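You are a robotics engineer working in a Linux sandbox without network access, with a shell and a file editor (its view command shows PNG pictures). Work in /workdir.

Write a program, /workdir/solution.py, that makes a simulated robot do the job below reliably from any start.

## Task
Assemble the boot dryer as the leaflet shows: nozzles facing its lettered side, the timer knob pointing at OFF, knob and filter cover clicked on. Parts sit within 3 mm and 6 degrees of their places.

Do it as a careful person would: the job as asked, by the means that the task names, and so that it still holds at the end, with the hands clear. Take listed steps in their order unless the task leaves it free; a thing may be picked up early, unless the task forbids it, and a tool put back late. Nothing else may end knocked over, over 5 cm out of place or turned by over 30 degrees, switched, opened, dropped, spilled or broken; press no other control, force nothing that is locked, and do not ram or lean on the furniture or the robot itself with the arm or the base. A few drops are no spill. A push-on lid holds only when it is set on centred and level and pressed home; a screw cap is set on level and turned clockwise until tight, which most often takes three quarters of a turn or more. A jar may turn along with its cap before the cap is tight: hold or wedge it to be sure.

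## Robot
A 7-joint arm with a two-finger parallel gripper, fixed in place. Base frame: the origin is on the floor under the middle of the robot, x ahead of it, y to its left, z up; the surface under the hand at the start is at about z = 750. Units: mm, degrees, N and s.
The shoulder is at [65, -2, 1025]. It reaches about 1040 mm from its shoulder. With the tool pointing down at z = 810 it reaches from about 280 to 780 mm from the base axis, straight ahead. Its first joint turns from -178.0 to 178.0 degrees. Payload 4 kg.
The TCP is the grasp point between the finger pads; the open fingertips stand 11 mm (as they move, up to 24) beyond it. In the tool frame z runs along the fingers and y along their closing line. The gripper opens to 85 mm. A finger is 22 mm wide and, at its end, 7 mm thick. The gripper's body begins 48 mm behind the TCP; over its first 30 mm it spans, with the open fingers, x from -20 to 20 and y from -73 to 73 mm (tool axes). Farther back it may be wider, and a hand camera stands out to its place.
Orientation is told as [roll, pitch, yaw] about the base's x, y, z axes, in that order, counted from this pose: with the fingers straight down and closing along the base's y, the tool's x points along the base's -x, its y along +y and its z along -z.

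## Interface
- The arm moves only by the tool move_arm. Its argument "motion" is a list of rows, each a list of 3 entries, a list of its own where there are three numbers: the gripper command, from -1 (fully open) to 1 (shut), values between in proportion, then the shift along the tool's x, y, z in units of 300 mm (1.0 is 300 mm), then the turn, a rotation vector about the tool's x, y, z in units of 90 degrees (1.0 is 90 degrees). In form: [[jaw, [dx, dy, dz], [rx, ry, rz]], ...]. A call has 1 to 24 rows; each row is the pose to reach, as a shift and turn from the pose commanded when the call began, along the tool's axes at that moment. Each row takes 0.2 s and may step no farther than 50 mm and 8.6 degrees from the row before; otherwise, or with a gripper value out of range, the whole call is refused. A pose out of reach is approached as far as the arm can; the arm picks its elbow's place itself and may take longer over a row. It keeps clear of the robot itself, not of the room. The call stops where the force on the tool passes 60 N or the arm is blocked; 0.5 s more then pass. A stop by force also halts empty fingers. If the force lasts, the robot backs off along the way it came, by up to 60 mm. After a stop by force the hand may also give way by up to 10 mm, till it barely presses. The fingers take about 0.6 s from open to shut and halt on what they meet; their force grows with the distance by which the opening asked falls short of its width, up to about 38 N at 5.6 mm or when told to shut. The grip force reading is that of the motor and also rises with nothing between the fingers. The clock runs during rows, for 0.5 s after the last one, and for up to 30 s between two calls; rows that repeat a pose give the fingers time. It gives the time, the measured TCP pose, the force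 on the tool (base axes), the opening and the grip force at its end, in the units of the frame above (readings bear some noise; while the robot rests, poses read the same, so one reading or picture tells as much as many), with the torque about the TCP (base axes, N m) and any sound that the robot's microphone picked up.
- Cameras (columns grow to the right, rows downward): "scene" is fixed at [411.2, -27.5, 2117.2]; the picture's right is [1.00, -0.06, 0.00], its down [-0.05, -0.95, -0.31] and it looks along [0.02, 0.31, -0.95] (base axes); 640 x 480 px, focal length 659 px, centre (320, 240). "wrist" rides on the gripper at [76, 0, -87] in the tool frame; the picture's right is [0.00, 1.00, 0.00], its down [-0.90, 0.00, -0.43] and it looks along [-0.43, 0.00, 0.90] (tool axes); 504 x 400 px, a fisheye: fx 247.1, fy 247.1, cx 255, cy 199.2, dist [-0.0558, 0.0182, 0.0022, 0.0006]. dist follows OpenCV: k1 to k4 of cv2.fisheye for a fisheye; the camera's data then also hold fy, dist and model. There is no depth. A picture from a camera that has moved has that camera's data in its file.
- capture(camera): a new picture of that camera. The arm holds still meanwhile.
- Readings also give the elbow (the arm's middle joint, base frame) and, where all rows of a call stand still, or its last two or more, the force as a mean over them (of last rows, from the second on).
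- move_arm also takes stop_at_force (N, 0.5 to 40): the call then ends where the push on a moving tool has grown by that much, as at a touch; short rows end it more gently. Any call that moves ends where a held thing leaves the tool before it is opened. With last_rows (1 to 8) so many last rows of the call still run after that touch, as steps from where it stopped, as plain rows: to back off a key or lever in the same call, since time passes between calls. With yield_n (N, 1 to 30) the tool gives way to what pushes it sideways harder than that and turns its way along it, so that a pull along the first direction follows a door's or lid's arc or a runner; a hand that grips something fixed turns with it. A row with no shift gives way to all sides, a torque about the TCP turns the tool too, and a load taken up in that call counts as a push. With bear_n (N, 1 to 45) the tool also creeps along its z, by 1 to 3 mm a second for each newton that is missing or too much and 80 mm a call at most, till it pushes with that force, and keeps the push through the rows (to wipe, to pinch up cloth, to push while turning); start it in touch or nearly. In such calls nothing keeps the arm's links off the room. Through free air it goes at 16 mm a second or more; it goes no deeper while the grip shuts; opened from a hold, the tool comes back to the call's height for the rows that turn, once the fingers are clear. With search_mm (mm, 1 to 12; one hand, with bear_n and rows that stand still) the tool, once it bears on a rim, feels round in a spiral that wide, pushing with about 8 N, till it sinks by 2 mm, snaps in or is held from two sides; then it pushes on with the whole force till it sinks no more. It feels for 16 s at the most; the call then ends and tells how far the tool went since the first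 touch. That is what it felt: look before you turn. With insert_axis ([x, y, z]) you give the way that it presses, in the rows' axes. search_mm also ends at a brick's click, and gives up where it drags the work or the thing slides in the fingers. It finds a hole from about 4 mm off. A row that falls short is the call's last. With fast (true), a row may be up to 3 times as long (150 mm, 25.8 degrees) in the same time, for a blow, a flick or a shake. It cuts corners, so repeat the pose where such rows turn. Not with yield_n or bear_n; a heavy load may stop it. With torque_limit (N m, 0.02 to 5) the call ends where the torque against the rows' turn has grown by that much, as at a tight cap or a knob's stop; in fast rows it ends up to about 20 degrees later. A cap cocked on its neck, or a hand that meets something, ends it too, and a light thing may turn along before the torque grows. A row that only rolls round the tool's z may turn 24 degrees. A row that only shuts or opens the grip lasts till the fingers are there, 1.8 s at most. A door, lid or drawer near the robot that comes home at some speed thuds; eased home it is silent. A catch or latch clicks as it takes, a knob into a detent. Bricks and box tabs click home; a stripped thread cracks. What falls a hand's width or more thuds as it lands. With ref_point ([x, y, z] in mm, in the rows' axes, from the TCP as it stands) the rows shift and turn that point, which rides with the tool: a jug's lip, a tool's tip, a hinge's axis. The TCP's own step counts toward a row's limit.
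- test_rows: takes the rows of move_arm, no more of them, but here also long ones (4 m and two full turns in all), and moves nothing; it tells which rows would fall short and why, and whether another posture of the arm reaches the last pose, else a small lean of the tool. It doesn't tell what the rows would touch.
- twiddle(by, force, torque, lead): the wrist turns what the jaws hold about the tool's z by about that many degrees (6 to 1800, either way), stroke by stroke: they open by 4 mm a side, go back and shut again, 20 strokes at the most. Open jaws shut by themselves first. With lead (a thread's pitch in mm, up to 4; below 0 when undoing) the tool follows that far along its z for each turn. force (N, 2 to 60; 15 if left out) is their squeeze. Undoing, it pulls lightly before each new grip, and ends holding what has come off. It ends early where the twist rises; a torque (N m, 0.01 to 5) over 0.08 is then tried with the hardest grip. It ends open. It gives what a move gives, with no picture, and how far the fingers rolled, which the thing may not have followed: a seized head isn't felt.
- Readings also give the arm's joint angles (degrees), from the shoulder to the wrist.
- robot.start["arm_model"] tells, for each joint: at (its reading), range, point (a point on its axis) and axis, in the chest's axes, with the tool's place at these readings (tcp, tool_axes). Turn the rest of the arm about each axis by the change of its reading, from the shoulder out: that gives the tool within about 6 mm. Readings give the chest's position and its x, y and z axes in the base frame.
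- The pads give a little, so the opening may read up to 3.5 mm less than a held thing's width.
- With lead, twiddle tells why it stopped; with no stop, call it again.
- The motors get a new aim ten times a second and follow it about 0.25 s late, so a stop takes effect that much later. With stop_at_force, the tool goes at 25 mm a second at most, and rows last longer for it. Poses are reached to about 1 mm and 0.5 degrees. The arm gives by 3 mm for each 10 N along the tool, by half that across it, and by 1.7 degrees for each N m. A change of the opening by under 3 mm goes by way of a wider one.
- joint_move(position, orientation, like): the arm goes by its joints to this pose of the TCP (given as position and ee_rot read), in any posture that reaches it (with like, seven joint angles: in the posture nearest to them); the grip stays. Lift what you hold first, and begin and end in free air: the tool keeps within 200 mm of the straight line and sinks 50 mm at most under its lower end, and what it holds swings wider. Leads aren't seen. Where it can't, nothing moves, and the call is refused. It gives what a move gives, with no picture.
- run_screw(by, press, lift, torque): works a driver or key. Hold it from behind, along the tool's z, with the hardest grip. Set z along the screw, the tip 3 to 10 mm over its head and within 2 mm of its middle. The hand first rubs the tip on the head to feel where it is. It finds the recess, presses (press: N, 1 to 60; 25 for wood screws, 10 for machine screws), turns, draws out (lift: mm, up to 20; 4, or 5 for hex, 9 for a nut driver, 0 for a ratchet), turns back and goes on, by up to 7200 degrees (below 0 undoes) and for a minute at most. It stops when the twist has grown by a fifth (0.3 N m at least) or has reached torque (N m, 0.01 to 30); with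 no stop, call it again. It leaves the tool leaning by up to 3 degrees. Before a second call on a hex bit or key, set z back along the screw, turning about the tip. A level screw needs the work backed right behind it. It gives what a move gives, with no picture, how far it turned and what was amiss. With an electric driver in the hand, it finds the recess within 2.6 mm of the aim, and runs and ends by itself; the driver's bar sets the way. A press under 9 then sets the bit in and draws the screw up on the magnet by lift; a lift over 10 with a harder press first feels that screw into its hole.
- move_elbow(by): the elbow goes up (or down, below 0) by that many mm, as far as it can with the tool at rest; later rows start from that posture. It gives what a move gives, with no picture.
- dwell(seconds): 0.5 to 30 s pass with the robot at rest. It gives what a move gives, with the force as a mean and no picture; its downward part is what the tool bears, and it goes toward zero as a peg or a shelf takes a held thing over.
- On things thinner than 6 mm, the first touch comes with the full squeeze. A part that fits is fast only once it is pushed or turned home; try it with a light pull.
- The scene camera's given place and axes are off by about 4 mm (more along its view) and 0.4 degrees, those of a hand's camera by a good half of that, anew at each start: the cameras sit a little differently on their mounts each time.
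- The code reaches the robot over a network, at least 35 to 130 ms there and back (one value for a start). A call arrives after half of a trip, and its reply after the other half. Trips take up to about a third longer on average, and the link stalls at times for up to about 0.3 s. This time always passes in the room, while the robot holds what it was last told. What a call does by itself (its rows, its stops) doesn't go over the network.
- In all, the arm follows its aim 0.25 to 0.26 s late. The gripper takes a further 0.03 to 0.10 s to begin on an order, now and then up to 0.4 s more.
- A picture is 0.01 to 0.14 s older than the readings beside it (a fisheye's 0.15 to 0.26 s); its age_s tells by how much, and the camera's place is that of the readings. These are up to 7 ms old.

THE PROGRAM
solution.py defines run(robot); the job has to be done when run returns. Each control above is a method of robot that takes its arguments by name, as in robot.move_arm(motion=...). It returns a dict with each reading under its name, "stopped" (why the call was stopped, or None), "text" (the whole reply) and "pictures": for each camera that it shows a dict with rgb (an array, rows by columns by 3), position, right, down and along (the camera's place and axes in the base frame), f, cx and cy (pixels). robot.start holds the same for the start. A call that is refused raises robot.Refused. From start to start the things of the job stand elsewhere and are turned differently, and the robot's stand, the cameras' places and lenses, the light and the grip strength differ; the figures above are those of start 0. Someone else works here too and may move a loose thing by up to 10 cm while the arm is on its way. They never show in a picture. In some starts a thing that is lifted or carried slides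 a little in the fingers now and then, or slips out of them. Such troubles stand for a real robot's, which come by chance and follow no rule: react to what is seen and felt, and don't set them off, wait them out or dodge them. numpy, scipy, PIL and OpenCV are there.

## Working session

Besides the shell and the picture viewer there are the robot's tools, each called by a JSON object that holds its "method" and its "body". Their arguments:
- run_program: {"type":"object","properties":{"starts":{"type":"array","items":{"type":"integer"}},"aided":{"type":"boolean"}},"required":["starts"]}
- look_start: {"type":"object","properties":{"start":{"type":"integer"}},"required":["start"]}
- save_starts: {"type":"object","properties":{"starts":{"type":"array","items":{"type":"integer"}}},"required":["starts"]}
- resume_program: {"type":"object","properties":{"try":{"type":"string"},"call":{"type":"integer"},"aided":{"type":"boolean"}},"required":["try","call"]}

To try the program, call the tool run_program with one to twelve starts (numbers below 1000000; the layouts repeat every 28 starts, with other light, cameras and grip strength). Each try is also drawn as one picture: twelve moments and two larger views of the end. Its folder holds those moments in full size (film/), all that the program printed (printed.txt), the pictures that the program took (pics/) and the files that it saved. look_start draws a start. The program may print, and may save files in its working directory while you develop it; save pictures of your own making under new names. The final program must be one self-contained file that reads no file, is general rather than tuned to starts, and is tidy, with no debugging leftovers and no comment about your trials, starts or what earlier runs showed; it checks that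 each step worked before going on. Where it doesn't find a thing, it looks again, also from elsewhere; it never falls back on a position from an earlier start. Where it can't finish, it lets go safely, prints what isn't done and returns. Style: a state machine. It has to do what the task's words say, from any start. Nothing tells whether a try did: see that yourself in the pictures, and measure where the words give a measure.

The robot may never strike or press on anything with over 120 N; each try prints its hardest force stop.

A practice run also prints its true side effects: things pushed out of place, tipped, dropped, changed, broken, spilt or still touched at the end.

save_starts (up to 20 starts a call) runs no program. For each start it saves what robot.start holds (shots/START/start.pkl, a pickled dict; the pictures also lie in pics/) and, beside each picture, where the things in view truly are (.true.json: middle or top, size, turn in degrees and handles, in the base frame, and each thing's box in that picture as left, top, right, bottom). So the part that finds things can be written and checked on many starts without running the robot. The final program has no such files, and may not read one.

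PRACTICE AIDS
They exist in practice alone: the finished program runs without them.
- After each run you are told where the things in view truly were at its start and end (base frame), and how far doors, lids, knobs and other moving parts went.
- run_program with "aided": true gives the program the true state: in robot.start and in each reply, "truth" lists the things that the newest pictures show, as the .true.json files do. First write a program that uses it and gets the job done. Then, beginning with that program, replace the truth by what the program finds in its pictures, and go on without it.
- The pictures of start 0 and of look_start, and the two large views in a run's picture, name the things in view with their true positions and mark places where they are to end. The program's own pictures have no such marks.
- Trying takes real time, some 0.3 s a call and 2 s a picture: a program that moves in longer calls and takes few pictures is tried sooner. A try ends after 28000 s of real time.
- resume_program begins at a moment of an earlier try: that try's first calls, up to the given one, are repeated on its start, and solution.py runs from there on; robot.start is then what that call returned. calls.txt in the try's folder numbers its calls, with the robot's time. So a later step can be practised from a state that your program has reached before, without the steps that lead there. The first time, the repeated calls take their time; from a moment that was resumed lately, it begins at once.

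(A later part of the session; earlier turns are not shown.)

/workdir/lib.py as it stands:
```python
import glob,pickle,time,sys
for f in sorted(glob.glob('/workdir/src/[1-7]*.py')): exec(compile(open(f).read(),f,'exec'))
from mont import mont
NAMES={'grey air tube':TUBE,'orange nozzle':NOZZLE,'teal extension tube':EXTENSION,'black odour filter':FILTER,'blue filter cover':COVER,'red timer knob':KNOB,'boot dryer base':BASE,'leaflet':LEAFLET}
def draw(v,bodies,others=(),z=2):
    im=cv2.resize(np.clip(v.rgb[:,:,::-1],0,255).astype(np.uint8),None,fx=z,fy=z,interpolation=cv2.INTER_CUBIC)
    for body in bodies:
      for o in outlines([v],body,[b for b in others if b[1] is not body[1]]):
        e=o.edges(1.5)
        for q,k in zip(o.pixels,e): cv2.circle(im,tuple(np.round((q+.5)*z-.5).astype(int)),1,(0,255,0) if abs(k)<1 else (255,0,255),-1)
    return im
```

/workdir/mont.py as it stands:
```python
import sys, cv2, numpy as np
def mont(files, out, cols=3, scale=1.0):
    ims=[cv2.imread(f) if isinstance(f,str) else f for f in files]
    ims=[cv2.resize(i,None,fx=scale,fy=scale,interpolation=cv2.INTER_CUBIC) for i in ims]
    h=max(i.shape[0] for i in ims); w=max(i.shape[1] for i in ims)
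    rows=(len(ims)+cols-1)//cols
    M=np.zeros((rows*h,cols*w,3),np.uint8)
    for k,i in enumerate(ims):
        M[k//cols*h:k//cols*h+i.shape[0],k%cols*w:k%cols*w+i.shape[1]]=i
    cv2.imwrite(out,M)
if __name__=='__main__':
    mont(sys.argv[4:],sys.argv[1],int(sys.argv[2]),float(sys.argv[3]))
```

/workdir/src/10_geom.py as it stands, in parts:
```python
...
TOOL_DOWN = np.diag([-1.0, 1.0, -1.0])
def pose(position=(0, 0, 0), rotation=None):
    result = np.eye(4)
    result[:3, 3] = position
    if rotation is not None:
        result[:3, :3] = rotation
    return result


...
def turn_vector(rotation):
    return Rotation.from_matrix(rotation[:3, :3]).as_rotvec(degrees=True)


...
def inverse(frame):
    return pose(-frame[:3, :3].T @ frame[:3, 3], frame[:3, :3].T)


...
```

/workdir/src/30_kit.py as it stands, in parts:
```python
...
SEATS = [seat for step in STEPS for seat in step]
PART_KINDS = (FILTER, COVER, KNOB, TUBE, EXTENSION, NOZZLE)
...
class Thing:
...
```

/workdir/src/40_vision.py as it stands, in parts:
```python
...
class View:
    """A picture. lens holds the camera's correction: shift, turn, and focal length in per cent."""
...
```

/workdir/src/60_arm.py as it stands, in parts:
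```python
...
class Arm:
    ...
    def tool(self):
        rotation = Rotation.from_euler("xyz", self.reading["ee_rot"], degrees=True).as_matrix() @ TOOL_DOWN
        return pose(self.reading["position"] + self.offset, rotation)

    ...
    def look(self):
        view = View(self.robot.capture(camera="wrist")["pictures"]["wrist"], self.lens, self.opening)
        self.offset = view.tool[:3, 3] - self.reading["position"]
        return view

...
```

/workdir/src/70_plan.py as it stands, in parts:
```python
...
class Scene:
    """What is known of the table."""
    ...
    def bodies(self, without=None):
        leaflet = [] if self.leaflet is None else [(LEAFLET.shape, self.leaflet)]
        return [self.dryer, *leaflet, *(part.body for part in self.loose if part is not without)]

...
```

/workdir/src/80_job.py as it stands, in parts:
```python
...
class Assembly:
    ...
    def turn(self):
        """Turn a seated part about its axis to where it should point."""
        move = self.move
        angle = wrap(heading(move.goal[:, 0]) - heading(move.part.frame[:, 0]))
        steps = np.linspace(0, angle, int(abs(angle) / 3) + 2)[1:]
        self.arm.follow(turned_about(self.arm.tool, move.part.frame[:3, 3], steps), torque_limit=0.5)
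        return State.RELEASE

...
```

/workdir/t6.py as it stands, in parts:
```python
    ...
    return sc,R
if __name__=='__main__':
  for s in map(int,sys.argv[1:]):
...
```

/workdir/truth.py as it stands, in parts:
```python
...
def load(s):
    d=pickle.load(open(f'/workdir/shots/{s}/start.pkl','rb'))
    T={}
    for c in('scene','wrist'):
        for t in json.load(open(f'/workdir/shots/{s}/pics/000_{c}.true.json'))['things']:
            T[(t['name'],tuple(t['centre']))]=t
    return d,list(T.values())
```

```bash
cd /workdir && wc -l src/*; head -8 runs/012_start0/printed.txt; cat > show.py <<'EOF'
from lib import *
def load_log(run): return pickle.load(open(glob.glob(f'/workdir/runs/{run}*/log.pkl')[0],'rb'))
def view_of(L,i):
    c=L[i][3]; return View(L[i][2]['pictures']['wrist'],c['lens'].copy(),c['width'])
def scene_at(L,i):
    c=L[i][3]; sc=Scene(c['base'],c['leaflet'],[Thing(PART_KINDS[k],f) for k,f in c['loose']],[SEATS[k] for k in c['filled']]); return sc
if __name__=='__main__':
    L=load_log(sys.argv[1]); ims=[]; raw='raw' in sys.argv; crop='crop' in sys.argv
    for i in [int(a) for a in sys.argv[2:] if a.isdigit()]:
        while L[i][0]!='capture': i-=1
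        v=view_of(L,i); c=L[i][3]; sc=scene_at(L,i); B=[]
        if c['base'] is not None and not raw:
            m=c['move']; B=[b for b in sc.bodies() if not(c['holding'] and np.array_equal(b[1],m['frame']))]
            if c['holding']: B.append((PART_KINDS[m['kind']].shape,v.tool@m['grip']))
        im=draw(v,B,B); im=im[150:760,260:760] if crop else cv2.resize(im,None,fx=.6,fy=.6,interpolation=cv2.INTER_AREA)
        cv2.putText(im,f"{i} {c['state']}",(5,20),0,.7,(0,255,255),2); ims.append(im)
    mont(ims,'/workdir/v/a.png',min(len(ims),4 if crop else 3),.9 if crop else 1)
EOF
python - <<'EOF'
from show import *
L=load_log('012')
for i in range(66,90):
    n,kw,r,c=L[i]
    print(i,n,c['state'],r.get('clock'),r.get('position'),[ (t['centre'],t['tilt'],t['yaw']) for t in r.get('truth',[]) if 'knob' in t['name']])
EOF
python show.py 012 68 70 75 77 82 raw
```

```text
   75 src/10_geom.py
  116 src/20_mesh.py
  183 src/30_kit.py
  249 src/40_vision.py
  186 src/45_find.py
  181 src/60_arm.py
  361 src/70_plan.py
  480 src/80_job.py
 1831 total
      #3 joint_move {} t8 F [0.0, 0.5, 0.8] w 85.3  
      #26 move_elbow {} t58 F [-0.7, 0.2, 0.4] w 85.3  
   lens [-0.33 -2.6   3.27 -0.09  0.03  0.09 -0.06] base [438.2 454.1 749.3] 128.1 leaflet True parts 13 spots 282 clutter 3543
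    survey -> CHOOSE 15s cpu #28
   plan odour filter [286. 413. 766.] tilt 0 -> (0, 36) cost 2.3 lean 0/0 open 64 #28
      grip [-0.5  0.   0.1] [-0.2  0.5 -0. ] q 0.58 err [ 0.2  0.2 -1. ] yaw - tilt 0.5/0 | prior err [ 0.3  0.5 -0.9] yaw - tilt 0.1/0 #36
      grip [-0.1 -0.  -0. ] [-0.1  0.2 -0. ] q 0.57 err [-0.4  0.3 -0.5] yaw - tilt 0.1/1 | prior err [-0.5  0.3 -0.6] yaw - tilt 0.2/1 #38
      #39 move_arm {'stop_at_force': 8} t90 F [0.1, 0.1, 0.5] w 39.6  [-1.7  0.8 28. ]
66 move_arm approach 143.6 [235.8, 316.5, 871.7] [([236.0, 317.0, 759.0], 0, -126.0)]
67 move_elbow approach 145.5 [235.7, 316.6, 871.8] [([236.0, 317.0, 759.0], 0, -126.0)]
68 capture approach None None [([236.0, 317.0, 759.0], 0, -126.0)]
69 move_arm grasp 150.5 [236.1, 316.9, 778.0] [([236.0, 317.0, 759.0], 0, -126.0)]
70 capture grasp None None [([236.0, 317.0, 759.0], 0, -126.0)]
71 move_arm grasp 151.8 [237.3, 316.8, 777.9] [([236.0, 317.0, 759.0], 0, -126.0)]
72 move_arm grasp 153.6 [237.3, 316.8, 777.8] [([236.0, 317.0, 760.0], 0, -126.0)]
73 move_arm carry 157.4 [354.0, 410.4, 905.0] [([301.0, 410.0, 759.0], 180, 44.0)]
74 move_arm search 161.0 [300.0, 335.4, 952.2] [([301.0, 410.0, 759.0], 180, 44.0)]
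75 capture search None None [([301.0, 410.0, 759.0], 180, 44.0)]
76 move_arm search 165.9 [376.6, 344.6, 962.2] [([301.0, 410.0, 759.0], 180, 44.0)]
77 capture search None None [([301.0, 410.0, 759.0], 180, 44.0)]
78 move_arm search 171.4 [316.3, 393.0, 960.8] [([301.0, 410.0, 759.0], 180, 44.0)]
79 move_arm search 174.6 [285.7, 411.2, 962.7] [([301.0, 410.0, 759.0], 180, 44.0)]
80 capture search None None [([301.0, 410.0, 759.0], 180, 44.0)]
81 move_arm approach 182.2 [299.9, 409.8, 871.4] [([301.0, 410.0, 759.0], 180, 44.0)]
82 capture approach None None [([301.0, 410.0, 759.0], 180, 44.0)]
83 move_arm search 185.0 [379.7, 381.3, 952.0] [([301.0, 410.0, 759.0], 180, 44.0)]
84 capture search None None [([301.0, 410.0, 759.0], 180, 44.0)]
85 move_arm search 189.9 [456.6, 387.4, 962.3] [([301.0, 410.0, 759.0], 180, 44.0)]
86 capture search None None [([301.0, 410.0, 759.0], 180, 44.0)]
87 move_arm search 195.4 [398.7, 437.8, 961.5] [([301.0, 410.0, 759.0], 180, 44.0)]
88 move_arm search 198.6 [369.6, 458.5, 962.3] [([301.0, 410.0, 759.0], 180, 44.0)]
89 capture search None None [([301.0, 410.0, 759.0], 180, 44.0)]
```

View /workdir/v/a.png

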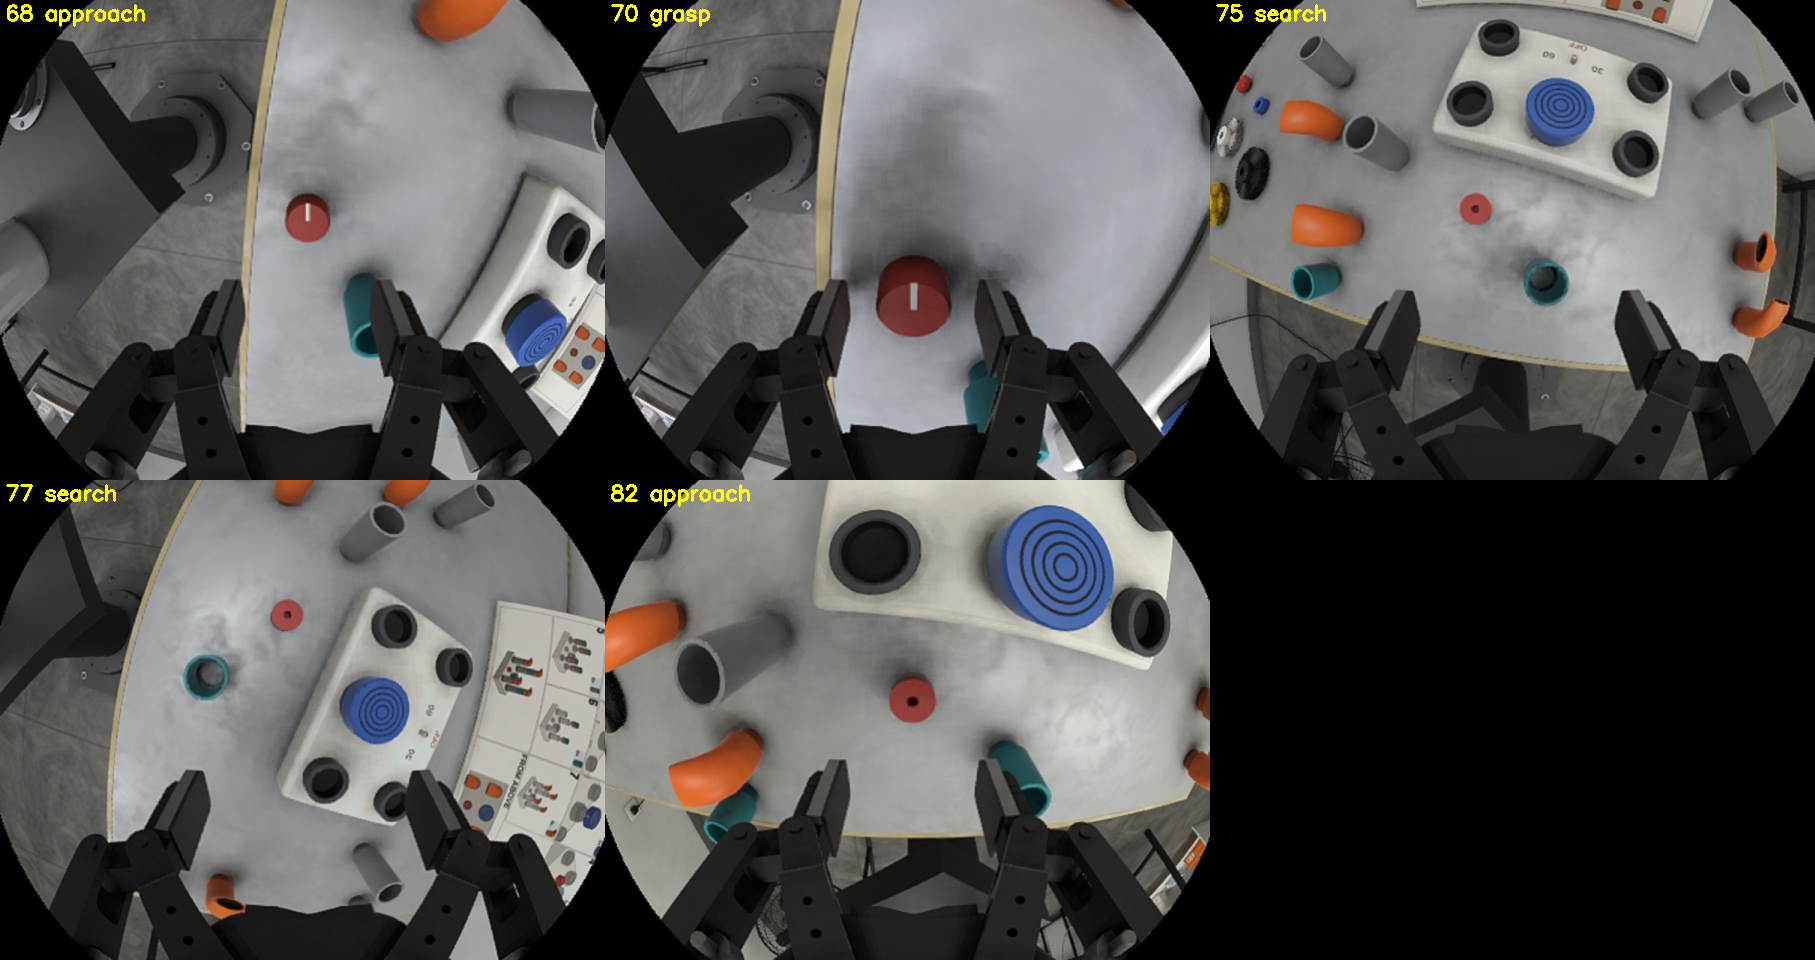

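```bash
cd /workdir && python - <<'EOF'
from show import *
np.set_printoptions(suppress=True,linewidth=200)
L=load_log('012')
def P(r): return pose(r['position'],Rotation.from_euler('xyz',r['ee_rot'],degrees=True).as_matrix()@TOOL_DOWN)
cmd=None; prev=None
for i,(n,kw,r,c) in enumerate(L[:60]):
    if n=='capture': continue
    if n=='move_arm':
        row=kw['motion'][-1]; d=pose(np.array(row[1])*300,turn(np.array(row[2])*90)); cmd=cmd@d; want=prev@d
        e=inverse(cmd)@P(r); e2=inverse(want)@P(r)
        print(i,c['state'],len(kw['motion']),'vs tracked',(P(r)-cmd)[:3,3].round(1),turn_vector(e).round(1),'vs rebased',(P(r)-want)[:3,3].round(1),turn_vector(e2).round(1))
        if r['stopped']: cmd=P(r)
    elif n!='move_elbow': cmd=P(r)
    prev=P(r)
EOF
```

```text
2 unfold 3 vs tracked [-0.5 -0.2 -0.4] [0. 0. 0.] vs rebased [-0.5 -0.2 -0.4] [0. 0. 0.]
4 find_base 3 vs tracked [-0.9  0.8 -0.4] [0.2 0.  0.1] vs rebased [-0.9  0.8 -0.4] [0.2 0.  0.1]
6 survey 15 vs tracked [-1.   0.8 -1.3] [0.4 0.2 0.3] vs rebased [ 0.  -0.2 -0.4] [ 0.4 -0.1  0.2]
8 survey 14 vs tracked [ 0.2  0.  -0.1] [ 0.2 -0.4  0.2] vs rebased [ 0.9 -1.5  0.2] [ 0.  -0.1 -0.1]
10 survey 6 vs tracked [-0.2  0.6  3.9] [ 0.2 -0.   0.1] vs rebased [-0.1  0.4  2.7] [-0.1  0.4 -0.1]
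12 survey 10 vs tracked [-2.5 -0.9  0.8] [-0.1 -0.2  0.1] vs rebased [-2.2 -1.4 -2. ] [-0.2 -0.   0. ]
14 survey 6 vs tracked [ 0.  -0.2 -0.3] [-0.1 -0.1  0.2] vs rebased [ 2.4  0.8 -0.6] [0.  0.1 0.2]
16 survey 14 vs tracked [ 0.8 -0.  -1.7] [-0.3  0.1 -0.1] vs rebased [ 0.1 -0.1 -1.6] [-0.2  0.1 -0.3]
18 survey 17 vs tracked [ 0.4 -0.1  1.2] [ 0.2 -0.1  0.4] vs rebased [-0.4 -0.   2.6] [0.2 0.2 0.4]
20 survey 10 vs tracked [-1.9 -1.3  0.8] [-0.  -0.3  0.1] vs rebased [-1.9 -1.2 -0.4] [-0.2 -0.2 -0.2]
22 survey 24 vs tracked [-1.  -0.8 -1.4] [ 0.3 -0.1  0.1] vs rebased [ 1.   0.8 -1.7] [ 0.2 -0.2 -0.1]
24 survey 24 vs tracked [-0.5 -0.  -0.8] [ 0.1 -0.1 -0.1] vs rebased [0.4 0.8 0.9] [ 0.4  0.2 -0.1]
25 survey 19 vs tracked [-1.1 -0.4 -0.3] [-0.2  0.  -0.1] vs rebased [-0.5 -0.3  0.4] [-0.1  0.1 -0. ]
28 approach 24 vs tracked [-0.7 -0.3 -0.2] [ 0.3 -0.2  0.2] vs rebased [ 0.3  0.2 -0.5] [0.2 0.  0.3]
29 approach 4 vs tracked [-0.  -0.8 -0.2] [ 0.1 -0.2  0. ] vs rebased [ 0.9 -0.5 -0. ] [-0.2  0.  -0.2]
31 grasp 10 vs tracked [-1.8  0.1 -1.2] [-0.1 -0.2 -0.2] vs rebased [-1.5  1.  -0.9] [-0.2  0.  -0.2]
33 grasp 3 vs tracked [-2.4  0.2 -0.8] [ 0.1 -0.4  0.1] vs rebased [-0.5  0.2  0.3] [ 0.2 -0.2  0.3]
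34 grasp 5 vs tracked [-2.4  0.2 -0.6] [ 0.1 -0.4  0.1] vs rebased [0.  0.  0.2] [0. 0. 0.]
35 carry 14 vs tracked [ 0.8 -1.   0.4] [ 0.2 -0.3  0.1] vs rebased [ 2.6 -1.5  1.8] [0.1 0.1 0. ]
37 align 3 vs tracked [ 0.5 -1.2 -0.3] [ 0.2 -0.5  0.1] vs rebased [-0.3 -0.2 -0.7] [ 0.1 -0.2  0. ]
39 lower 5 vs tracked [-1.4 -0.5 -0.3] [ 0.1 -0.5  0.1] vs rebased [-1.7  0.8 -0. ] [-0.1  0.  -0. ]
40 lower 3 vs tracked [-0.8  0.2 -1.5] [ 0.  -0.5  0.1] vs rebased [ 0.5  0.7 -1.1] [-0.1  0.  -0. ]
41 lower 3 vs tracked [-1.3  1.  -1.3] [-0.1 -0.3  0.1] vs rebased [-0.5  0.7  0.2] [-0.1  0.1 -0. ]
42 lower 3 vs tracked [-1.   0.6 -1. ] [-0.2 -0.2  0.1] vs rebased [ 0.3 -0.4  0.3] [-0.1  0.1 -0. ]
43 lower 20 vs tracked [-1.   0.1 -1.1] [ 0.2 -0.4  0. ] vs rebased [ 0.  -0.4 -0.1] [ 0.4 -0.2 -0. ]
44 release 5 vs tracked [-1.   0.1 -1.1] [ 0.2 -0.4  0. ] vs rebased [0. 0. 0.] [0. 0. 0.]
45 release 4 vs tracked [-0.9  0.5 -1.6] [ 0.2 -0.4  0. ] vs rebased [-0.3  0.3 -0.5] [0. 0. 0.]
47 approach 13 vs tracked [ 0.1 -2.1  0.3] [ 0.  -0.4 -0.2] vs rebased [ 1.5 -2.5  1.1] [-0.  -0.  -0.2]
49 grasp 12 vs tracked [-1.3 -1.5 -1.2] [ 0.1 -0.3  0.1] vs rebased [-0.7  0.9 -1.5] [0.1 0.1 0.3]
51 grasp 3 vs tracked [-2.  -1.6 -0.7] [ 0.2 -0.2 -0.1] vs rebased [-0.7 -0.1  0.5] [ 0.1  0.1 -0.2]
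52 grasp 5 vs tracked [-2.  -1.8 -0.8] [ 0.2 -0.2 -0.1] vs rebased [ 0.  -0.2 -0.1] [0. 0. 0.]
53 carry 17 vs tracked [-0.8  0.3 -2.3] [-0.  -0.3 -0.2] vs rebased [ 0.9  2.3 -1.8] [-0.2  0.  -0.1]
55 align 3 vs tracked [-0.5  0.1 -1.4] [ 0.  -0.4  0.1] vs rebased [ 0.3 -0.3  0.9] [-0.  -0.1  0.3]
57 lower 5 vs tracked [-0.4  0.5 -1.4] [ 0.3 -0.3 -0.1] vs rebased [ 0.2  0.5 -0. ] [ 0.3  0.1 -0.2]
58 lower 3 vs tracked [-0.2  0.2 -0.4] [ 0.1 -0.5  0.2] vs rebased [ 0.2 -0.4  1.1] [-0.2 -0.2  0.3]
59 lower 22 vs tracked [-0.7  0.5  1.3] [-0.6 -0.5 -0. ] vs rebased [-0.2  0.3  1.7] [-0.7 -0.  -0.3]
```

```bash
cd /workdir && ls && wc -l src/*.py && cat build.sh && cat src/10_geom.py src/20_mesh.py src/30_kit.py
```

```text
__pycache__
build.sh
c1.py
c2.py
c3.py
cal0.pkl
cal_base.py
calib.py
data_a.pkl
data_c.pkl
exp
explore_lib.py
fit0.py
lib.py
mont.py
pics
runs
shots
show.py
solution.py
src
start0
t1.py
t2.py
t3.py
t4.cache
t4.py
t5.py
t6.py
t7.py
truth.py
v
vis0.py
   75 src/10_geom.py
  116 src/20_mesh.py
  183 src/30_kit.py
  249 src/40_vision.py
  186 src/45_find.py
  181 src/60_arm.py
  361 src/70_plan.py
  480 src/80_job.py
 1831 total
#!/bin/bash
cd /workdir; cat src/*.py > solution.py
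if [ "$1" = dev ]; then cat exp/shim.py $2 >> solution.py; fi
python -m py_compile solution.py && wc -l solution.py
import itertools
from dataclasses import dataclass, field
from enum import Enum, auto
from functools import cached_property, lru_cache

import cv2
import numpy as np
from scipy.spatial.transform import Rotation

# ----------------------------------------------------------------------------
# Rigid motions. A pose is a 4 x 4 matrix; lengths in mm, angles in degrees.
# ----------------------------------------------------------------------------

UP = np.array([0.0, 0.0, 1.0])
TOOL_DOWN = np.diag([-1.0, 1.0, -1.0])


def pose(position=(0, 0, 0), rotation=None):
    result = np.eye(4)
    result[:3, 3] = position
    if rotation is not None:
        result[:3, :3] = rotation
    return result


def turn(vector):
    """Rotation matrix of a rotation vector."""
    return cv2.Rodrigues(np.radians(np.asarray(vector, float)))[0]


def turn_vector(rotation):
    return Rotation.from_matrix(rotation[:3, :3]).as_rotvec(degrees=True)


def yawed(angle):
    return turn([0, 0, angle])


def inverse(frame):
    return pose(-frame[:3, :3].T @ frame[:3, 3], frame[:3, :3].T)


def apply(frame, points):
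    return np.asarray(points) @ frame[:3, :3].T + frame[:3, 3]


def nudged(frame, change, about):
    """frame after a shift and a turn (six numbers) along the axes of the pose about."""
    return about @ pose(change[:3], turn(change[3:6])) @ inverse(about) @ frame


def shifted(frame, offset):
    return pose(frame[:3, 3] + offset, frame[:3, :3])


def unit(vectors):
    return vectors / (np.linalg.norm(vectors, axis=-1, keepdims=True) + 1e-12)


def wrap(angle):
    return (angle + 180.0) % 360.0 - 180.0


def heading(vector):
    return float(np.degrees(np.arctan2(vector[1], vector[0])))


def tilt_of(frame):
    return float(np.degrees(np.arccos(np.clip(frame[2, 2], -1, 1))))


def flat_distance(a, b):
    return float(np.hypot(a[0] - b[0], a[1] - b[1]))


# ----------------------------------------------------------------------------
# Shapes: surfaces lofted through rings, with a rough colour for each band.
# ----------------------------------------------------------------------------

BACKDROP = (165, 165, 165)
HOLE = (25, 25, 25)


def ring(radius, z, at=(0, 0), sides=40):
    angles = np.arange(sides) * 2 * np.pi / sides
    return np.c_[at[0] + radius * np.cos(angles), at[1] + radius * np.sin(angles), np.full(sides, z)]


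def oval(ahead, z, tilt, half_width, half_depth, sides=40):
    """A cross-section of a duct that bends towards -y."""
    section = ring(1.0, 0.0, sides=sides) * (half_width, half_depth, 0)
    return apply(pose((0, -ahead, z), turn([tilt, 0, 0])), section)


def lathe(profile, at=(0, 0), sides=40):
    """A loft from rows of (radius, height, colour of the band up to the next row)."""
    return [(ring(r, float(z), at, sides), colour) for r, z, colour in profile]


def block(low, high, colour=None):
    (x0, y0, z0), (x1, y1, z1) = low, high
    corners = np.array([[x0, y0], [x1, y0], [x1, y1], [x0, y1]], float)
    middle = np.tile(corners.mean(0), (4, 1))
    levels = ((middle, z0), (corners, z0), (corners, z1), (middle, z1))
    return [(np.c_[xy, np.full(4, z)], colour) for xy, z in levels]


class Shape:
    """A mesh of quads. Bands without a colour hide things but give no edges."""

    def __init__(self, *lofts):
        self.lofts = lofts
        quads, colours, edges = [], [], []
        for loft in lofts:
            first, sides = len(quads), len(loft[0][0])
            for band, ((low, colour), (high, _)) in enumerate(zip(loft, loft[1:])):
                for k in range(sides):
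                    n, here = (k + 1) % sides, len(quads)
                    quads.append([low[k], low[n], high[n], high[k]])
                    colours.append(colour or (np.nan,) * 3)
                    edges.append((low[n], high[n], here, first + band * sides + n))
                    if band:
                        edges.append((low[k], low[n], here - sides, here))
        self.quads, self.colours = np.array(quads), np.array(colours, float)
        self.normals = unit(np.cross(self.quads[:, 2] - self.quads[:, 0], self.quads[:, 3] - self.quads[:, 1]))
        self.middles = self.quads.mean(1)
        self.ends = np.array([edge[:2] for edge in edges])
        self.faces = np.array([edge[2:] for edge in edges])
        self.corners = np.unique(self.quads.reshape(-1, 3), axis=0)
        self.centre = (self.corners.min(0) + self.corners.max(0)) / 2
        self.radius = np.linalg.norm(self.corners - self.centre, axis=1).max()

    def moved_lofts(self, frame):
        return [[(apply(frame, points), colour) for points, colour in loft] for loft in self.lofts]

    @cached_property
    def cloud(self):
        """Points spread over the surface, for clearance checks."""
        spacing = 4.0 if self.radius < 100 else 7.0
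        points = []
        for a, b, c, d in self.quads:
            across = max(np.linalg.norm(b - a), np.linalg.norm(c - d))
            s = np.linspace(0, 1, int(across / spacing) + 2)[:, None, None]
            t = np.linspace(0, 1, int(np.linalg.norm(d - a) / spacing) + 2)[None, :, None]
            points.append(((a + s * (b - a)) * (1 - t) + (d + s * (c - d)) * t).reshape(-1, 3))
        points = np.vstack(points)
        return points[np.unique(np.round(points / spacing), axis=0, return_index=True)[1]]

    def facing(self, eye):
        return np.sum(self.normals * (eye - self.middles), 1) > 0

    def outline(self, eye, spacing):
        """Points on the edges that face eye, with their tangents, the way into the nearer
        band, its colour, the colour step towards it, and whether they stand against the backdrop."""
        front = self.facing(eye)
        a, b = self.faces.T
        near, far = np.where(front[a], a, b), np.where(front[a], b, a)
        outer = (front[a] != front[b]) & np.any(self.colours[far] != HOLE, 1)
        step = self.colours[near] - np.where(outer[:, None], BACKDROP, self.colours[far])
        keep = np.flatnonzero(front[near] & (np.nan_to_num(np.abs(step)).max(1) > 0))
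        span = self.ends[keep, 1] - self.ends[keep, 0]
        run = np.r_[0, np.cumsum(np.linalg.norm(span, axis=1))]
        along = np.arange(spacing / 2, run[-1], spacing)
        index = np.searchsorted(run, along, side="right") - 1
        share = (along - run[index]) / np.diff(run)[index]
        edge = keep[index]
        points = self.ends[edge, 0] + span[index] * share[:, None]
        inward = unit(self.middles[near[edge]] - self.ends[edge].mean(1))
        return points, unit(span[index]), inward, self.colours[near[edge]], step[edge], outer[edge]

    def hides(self, eye, points):
        """Which of the points lie behind this shape as seen from eye."""
        rays = points - eye
        reach = np.linalg.norm(rays, axis=1)
        rays = rays / reach[:, None]
        hidden = np.zeros(len(points), bool)
        near = np.linalg.norm(np.cross(rays, self.centre - eye), axis=1) < self.radius
        if near.any():
            front = self.facing(eye)
            corners, normals = self.quads[front] - eye, self.normals[front]
            inside = np.ones((near.sum(), len(corners)), bool)
            for k in range(4):
                inside &= rays[near] @ np.cross(corners[:, k - 1], corners[:, k]).T <= 1e-9
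            ray, face = np.nonzero(inside)
            ray = np.flatnonzero(near)[ray]
            slope = np.minimum(np.sum(rays[ray] * normals[face], 1), -1e-9)
            depth = np.sum(corners[face, 0] * normals[face], 1) / slope
            hidden[ray[depth < reach[ray] - 3]] = True
        return hidden


# ----------------------------------------------------------------------------
# The kit. Every part has its origin under its axis; nozzle mouths, the knob's
# pointer and the base's lettered side all face -y.
# ----------------------------------------------------------------------------

GREY, TEAL, ORANGE = (115, 115, 115), (20, 90, 90), (215, 85, 30)
BLACK, BLUE, RED = (40, 40, 40), (45, 75, 150), (150, 45, 45)
COLLAR, PAPER = (70, 70, 70), (235, 235, 235)
DECK_HEIGHT = 52.0
DECK_HALF = np.array([115.0, 75.0])
SOCKETS = [(-80, -43), (80, -43), (-80, 43), (80, 43)]
WELL, SHAFT = (0, 36), (0, -40)
UPRIGHT, ON_SIDE, INVERTED = np.eye(3), turn([90, 0, 0]), turn([180, 0, 0])


def spigot(colour):
    return lathe([(0, 0, colour), (13.5, 0, colour), (14.8, 2, colour), (14.8, 16, colour), (19, 16, colour)])


def tube_shape(height, colour):
    top = [(19, height - 0.4, colour), (15.3, height - 0.4, HOLE), (15.3, 17, HOLE), (0, 17, HOLE)]
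    return Shape(spigot(colour) + lathe(top))


def puck_shape(radius, height, colour):
    return Shape(lathe([(0, 0, colour), (radius, 0, colour), (radius, height - 0.8, colour),
                        (radius - 0.8, height, colour), (0, height, colour)]))


def nozzle_shape():
    sections = [(0, 35.4, 0, 19, 19), (2.2, 49.1, 22, 19.5, 17.6), (12, 63.2, 48, 20.7, 14.4),
                (27.2, 72.9, 56, 20.8, 9.8), (35.6, 75.9, 70, 19.2, 8.2)]
    mouth = [(35.6, 75.9, 70, 17.2, 6.2), (35.6, 75.9, 70, 0, 0)]
    return Shape(spigot(ORANGE) + [(oval(*s), ORANGE) for s in sections] + [(oval(*s), HOLE) for s in mouth])


def base_shape():
    def collar(outer, inner, top, at):
        return lathe([(0, DECK_HEIGHT, COLLAR), (outer, DECK_HEIGHT, COLLAR), (outer, top, COLLAR),
                      (inner, top, HOLE), (inner, DECK_HEIGHT, HOLE), (0, DECK_HEIGHT, HOLE)], at)

    shaft = lathe([(0, DECK_HEIGHT, None), (3, DECK_HEIGHT, None), (3, 66, None), (0, 66, None)], SHAFT, 6)
    return Shape(block((*-DECK_HALF, 0), (*DECK_HALF, DECK_HEIGHT - 0.2)), shaft,
                 collar(25, 21, 74, WELL), *(collar(21, 15.4, 70, at) for at in SOCKETS))


def leaflet_shape():
    def level(half, y, z, depth):
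        return np.array([[-half, y, z], [half, y, z], [half, y + depth, z], [-half, y + depth, z]], float), PAPER

    sheet = [level(0, -96, 0, 0), level(210, -96, 0, 2), level(210, 52, 265, 2), level(0, 52, 265, 0)]
    return Shape(sheet, block((-130, 15, 0), (130, 96, 150)))


@dataclass(frozen=True)
class Hold:
    """A point of a part that the pads can take between them."""
    height: float
    overshoot: float            # how far the fingertips go past it
    ahead: float = 0.0
    tilt: float = 0.0           # of the part's cross-section there
    round: bool = True          # if not, the pads must be on the part's left and right


@dataclass(frozen=True, eq=False)
class Kind:
    name: str
    shape: Shape
    colour: tuple = None
    width: float = 0.0          # between the pads
    holds: tuple = ()           # the best first
    rests: tuple = (UPRIGHT, ON_SIDE, INVERTED)     # its ways to lie on the table
    directed: bool = False      # its turn about the vertical matters
    clicks: bool = False


FILTER = Kind("odour filter", puck_shape(20, 34, BLACK), BLACK, 40, (Hold(26, 9), Hold(26, 4), Hold(17, 5)),
              (UPRIGHT, ON_SIDE))
COVER = Kind("filter cover", puck_shape(28.5, 24, BLUE), BLUE, 57, (Hold(14, 9), Hold(14, 5), Hold(13, 2)),
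             clicks=True)
KNOB = Kind("timer knob", puck_shape(16, 18, RED), RED, 32, (Hold(11, 7), Hold(11, 4), Hold(12, 1)),
            directed=True, clicks=True)
TUBE = Kind("air tube", tube_shape(96, GREY), GREY, 38, (Hold(76, 15), Hold(62, 9)))
EXTENSION = Kind("extension tube", tube_shape(66, TEAL), TEAL, 38, (Hold(47, 15), Hold(42, 8)))
NOZZLE = Kind("nozzle", nozzle_shape(), ORANGE, 40,
              (Hold(48, 16, 2, round=False), Hold(60, 14, 10, round=False), Hold(49, 8, 2.2, 22), Hold(28, 6)),
              (UPRIGHT, turn([0, 88, 0]), turn([0, -88, 0]), turn([110, 0, 0]), turn([-90, 0, 0])), directed=True)
BASE = Kind("base", base_shape())
LEAFLET = Kind("leaflet", leaflet_shape())


@dataclass(frozen=True, eq=False)
class Seat:
    kind: Kind
    at: tuple
    height: float   # of the seated part's underside
    depth: float    # how far it slides in after it meets the rim
    hover: float    # how far above its place it can be moved sideways

    @property
    def frame(self):
        return pose((*self.at, self.height))


# The leaflet's steps in their order; seats within one step may be filled in any order.
STEPS = [
    [Seat(FILTER, WELL, 52, 22, 28)],
    [Seat(COVER, WELL, 66, 8, 26)],
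    [Seat(KNOB, SHAFT, 53, 13, 19)],
    [Seat(TUBE, at, 54, 16, 22) for at in SOCKETS],
    [Seat(EXTENSION, at, 134, 16, 22) for at in SOCKETS[2:]],
    [Seat(NOZZLE, at, 134, 16, 22) for at in SOCKETS[:2]],
    [Seat(NOZZLE, at, 184, 16, 22) for at in SOCKETS[2:]],
]
SEATS = [seat for step in STEPS for seat in step]
PART_KINDS = (FILTER, COVER, KNOB, TUBE, EXTENSION, NOZZLE)


@dataclass(eq=False)
class Thing:
    kind: Kind
    frame: np.ndarray
    aim_known: bool = True      # false for a knob whose pointer has not been read

    @property
    def centre(self):
        return apply(self.frame, self.kind.shape.centre)

    @property
    def upright(self):
        return tilt_of(self.frame) < 10

    @property
    def body(self):
        return self.kind.shape, self.frame


@lru_cache(maxsize=4)
def dryer_shape(seats):
    """The base with the parts of these seats on it."""
    return Shape(*BASE.shape.lofts, *(loft for seat in seats for loft in seat.kind.shape.moved_lofts(seat.frame)))


def resting_pose(kind, rotation, place, floor):
    """The part so turned, with its middle over place and its lowest point on the floor."""
    origin = np.r_[place[:2], 0] - rotation @ kind.shape.centre
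    origin[2] = floor - (kind.shape.corners @ rotation[2]).min()
    return pose(origin, rotation)


# ----------------------------------------------------------------------------
# The hand, as boxes in the tool frame.
# ----------------------------------------------------------------------------

FULL_OPENING = 85.0
CAMERA_IN_TOOL = pose((75.7, 0, -86.6), turn([0, -25.47, 0]) @ yawed(90))


def tip_length(opening):
    """How far the fingertips stand beyond the TCP; they swing on 57 mm links."""
    return np.sqrt(57.15 ** 2 - (opening / 2 - 5) ** 2) - 32.1


def finger_boxes(opening):
    y, tip = opening / 2, tip_length(opening)
    right = [((-11, y, tip - 7), (11, y + 7.5, tip)),
             ((-11, y, tip - 39), (11, y + 13.5, tip - 6)),
             ((-16, y - 2, tip - 52), (16, y + 31, tip - 38)),
             ((-19, max(y - 14, 0), -50), (19, min(y + 44, 75), tip - 50))]
    left = [((x0, -y1, z0), (x1, -y0, z1)) for (x0, y0, z0), (x1, y1, z1) in right]
    return right + left + [((-20, -75, -100), (20, 75, -48)), ((-32, -42, -102), (32, 42, -78))]


HOUSING_BOXES = [((60, -14, -114), (98, 14, -80)), ((35, -10, -125), (70, 10, -98)),
                 ((35, -46, -168), (78, 46, -133)), ((-55, -18, -119), (-30, 18, -80)),
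                 ((-39, -39, -135), (39, 39, -98)), ((-45, -45, -360), (45, 45, -135))]


@lru_cache(maxsize=32)
def hand_shape(opening):
    return Shape(*(block(*box) for box in finger_boxes(opening)))
```

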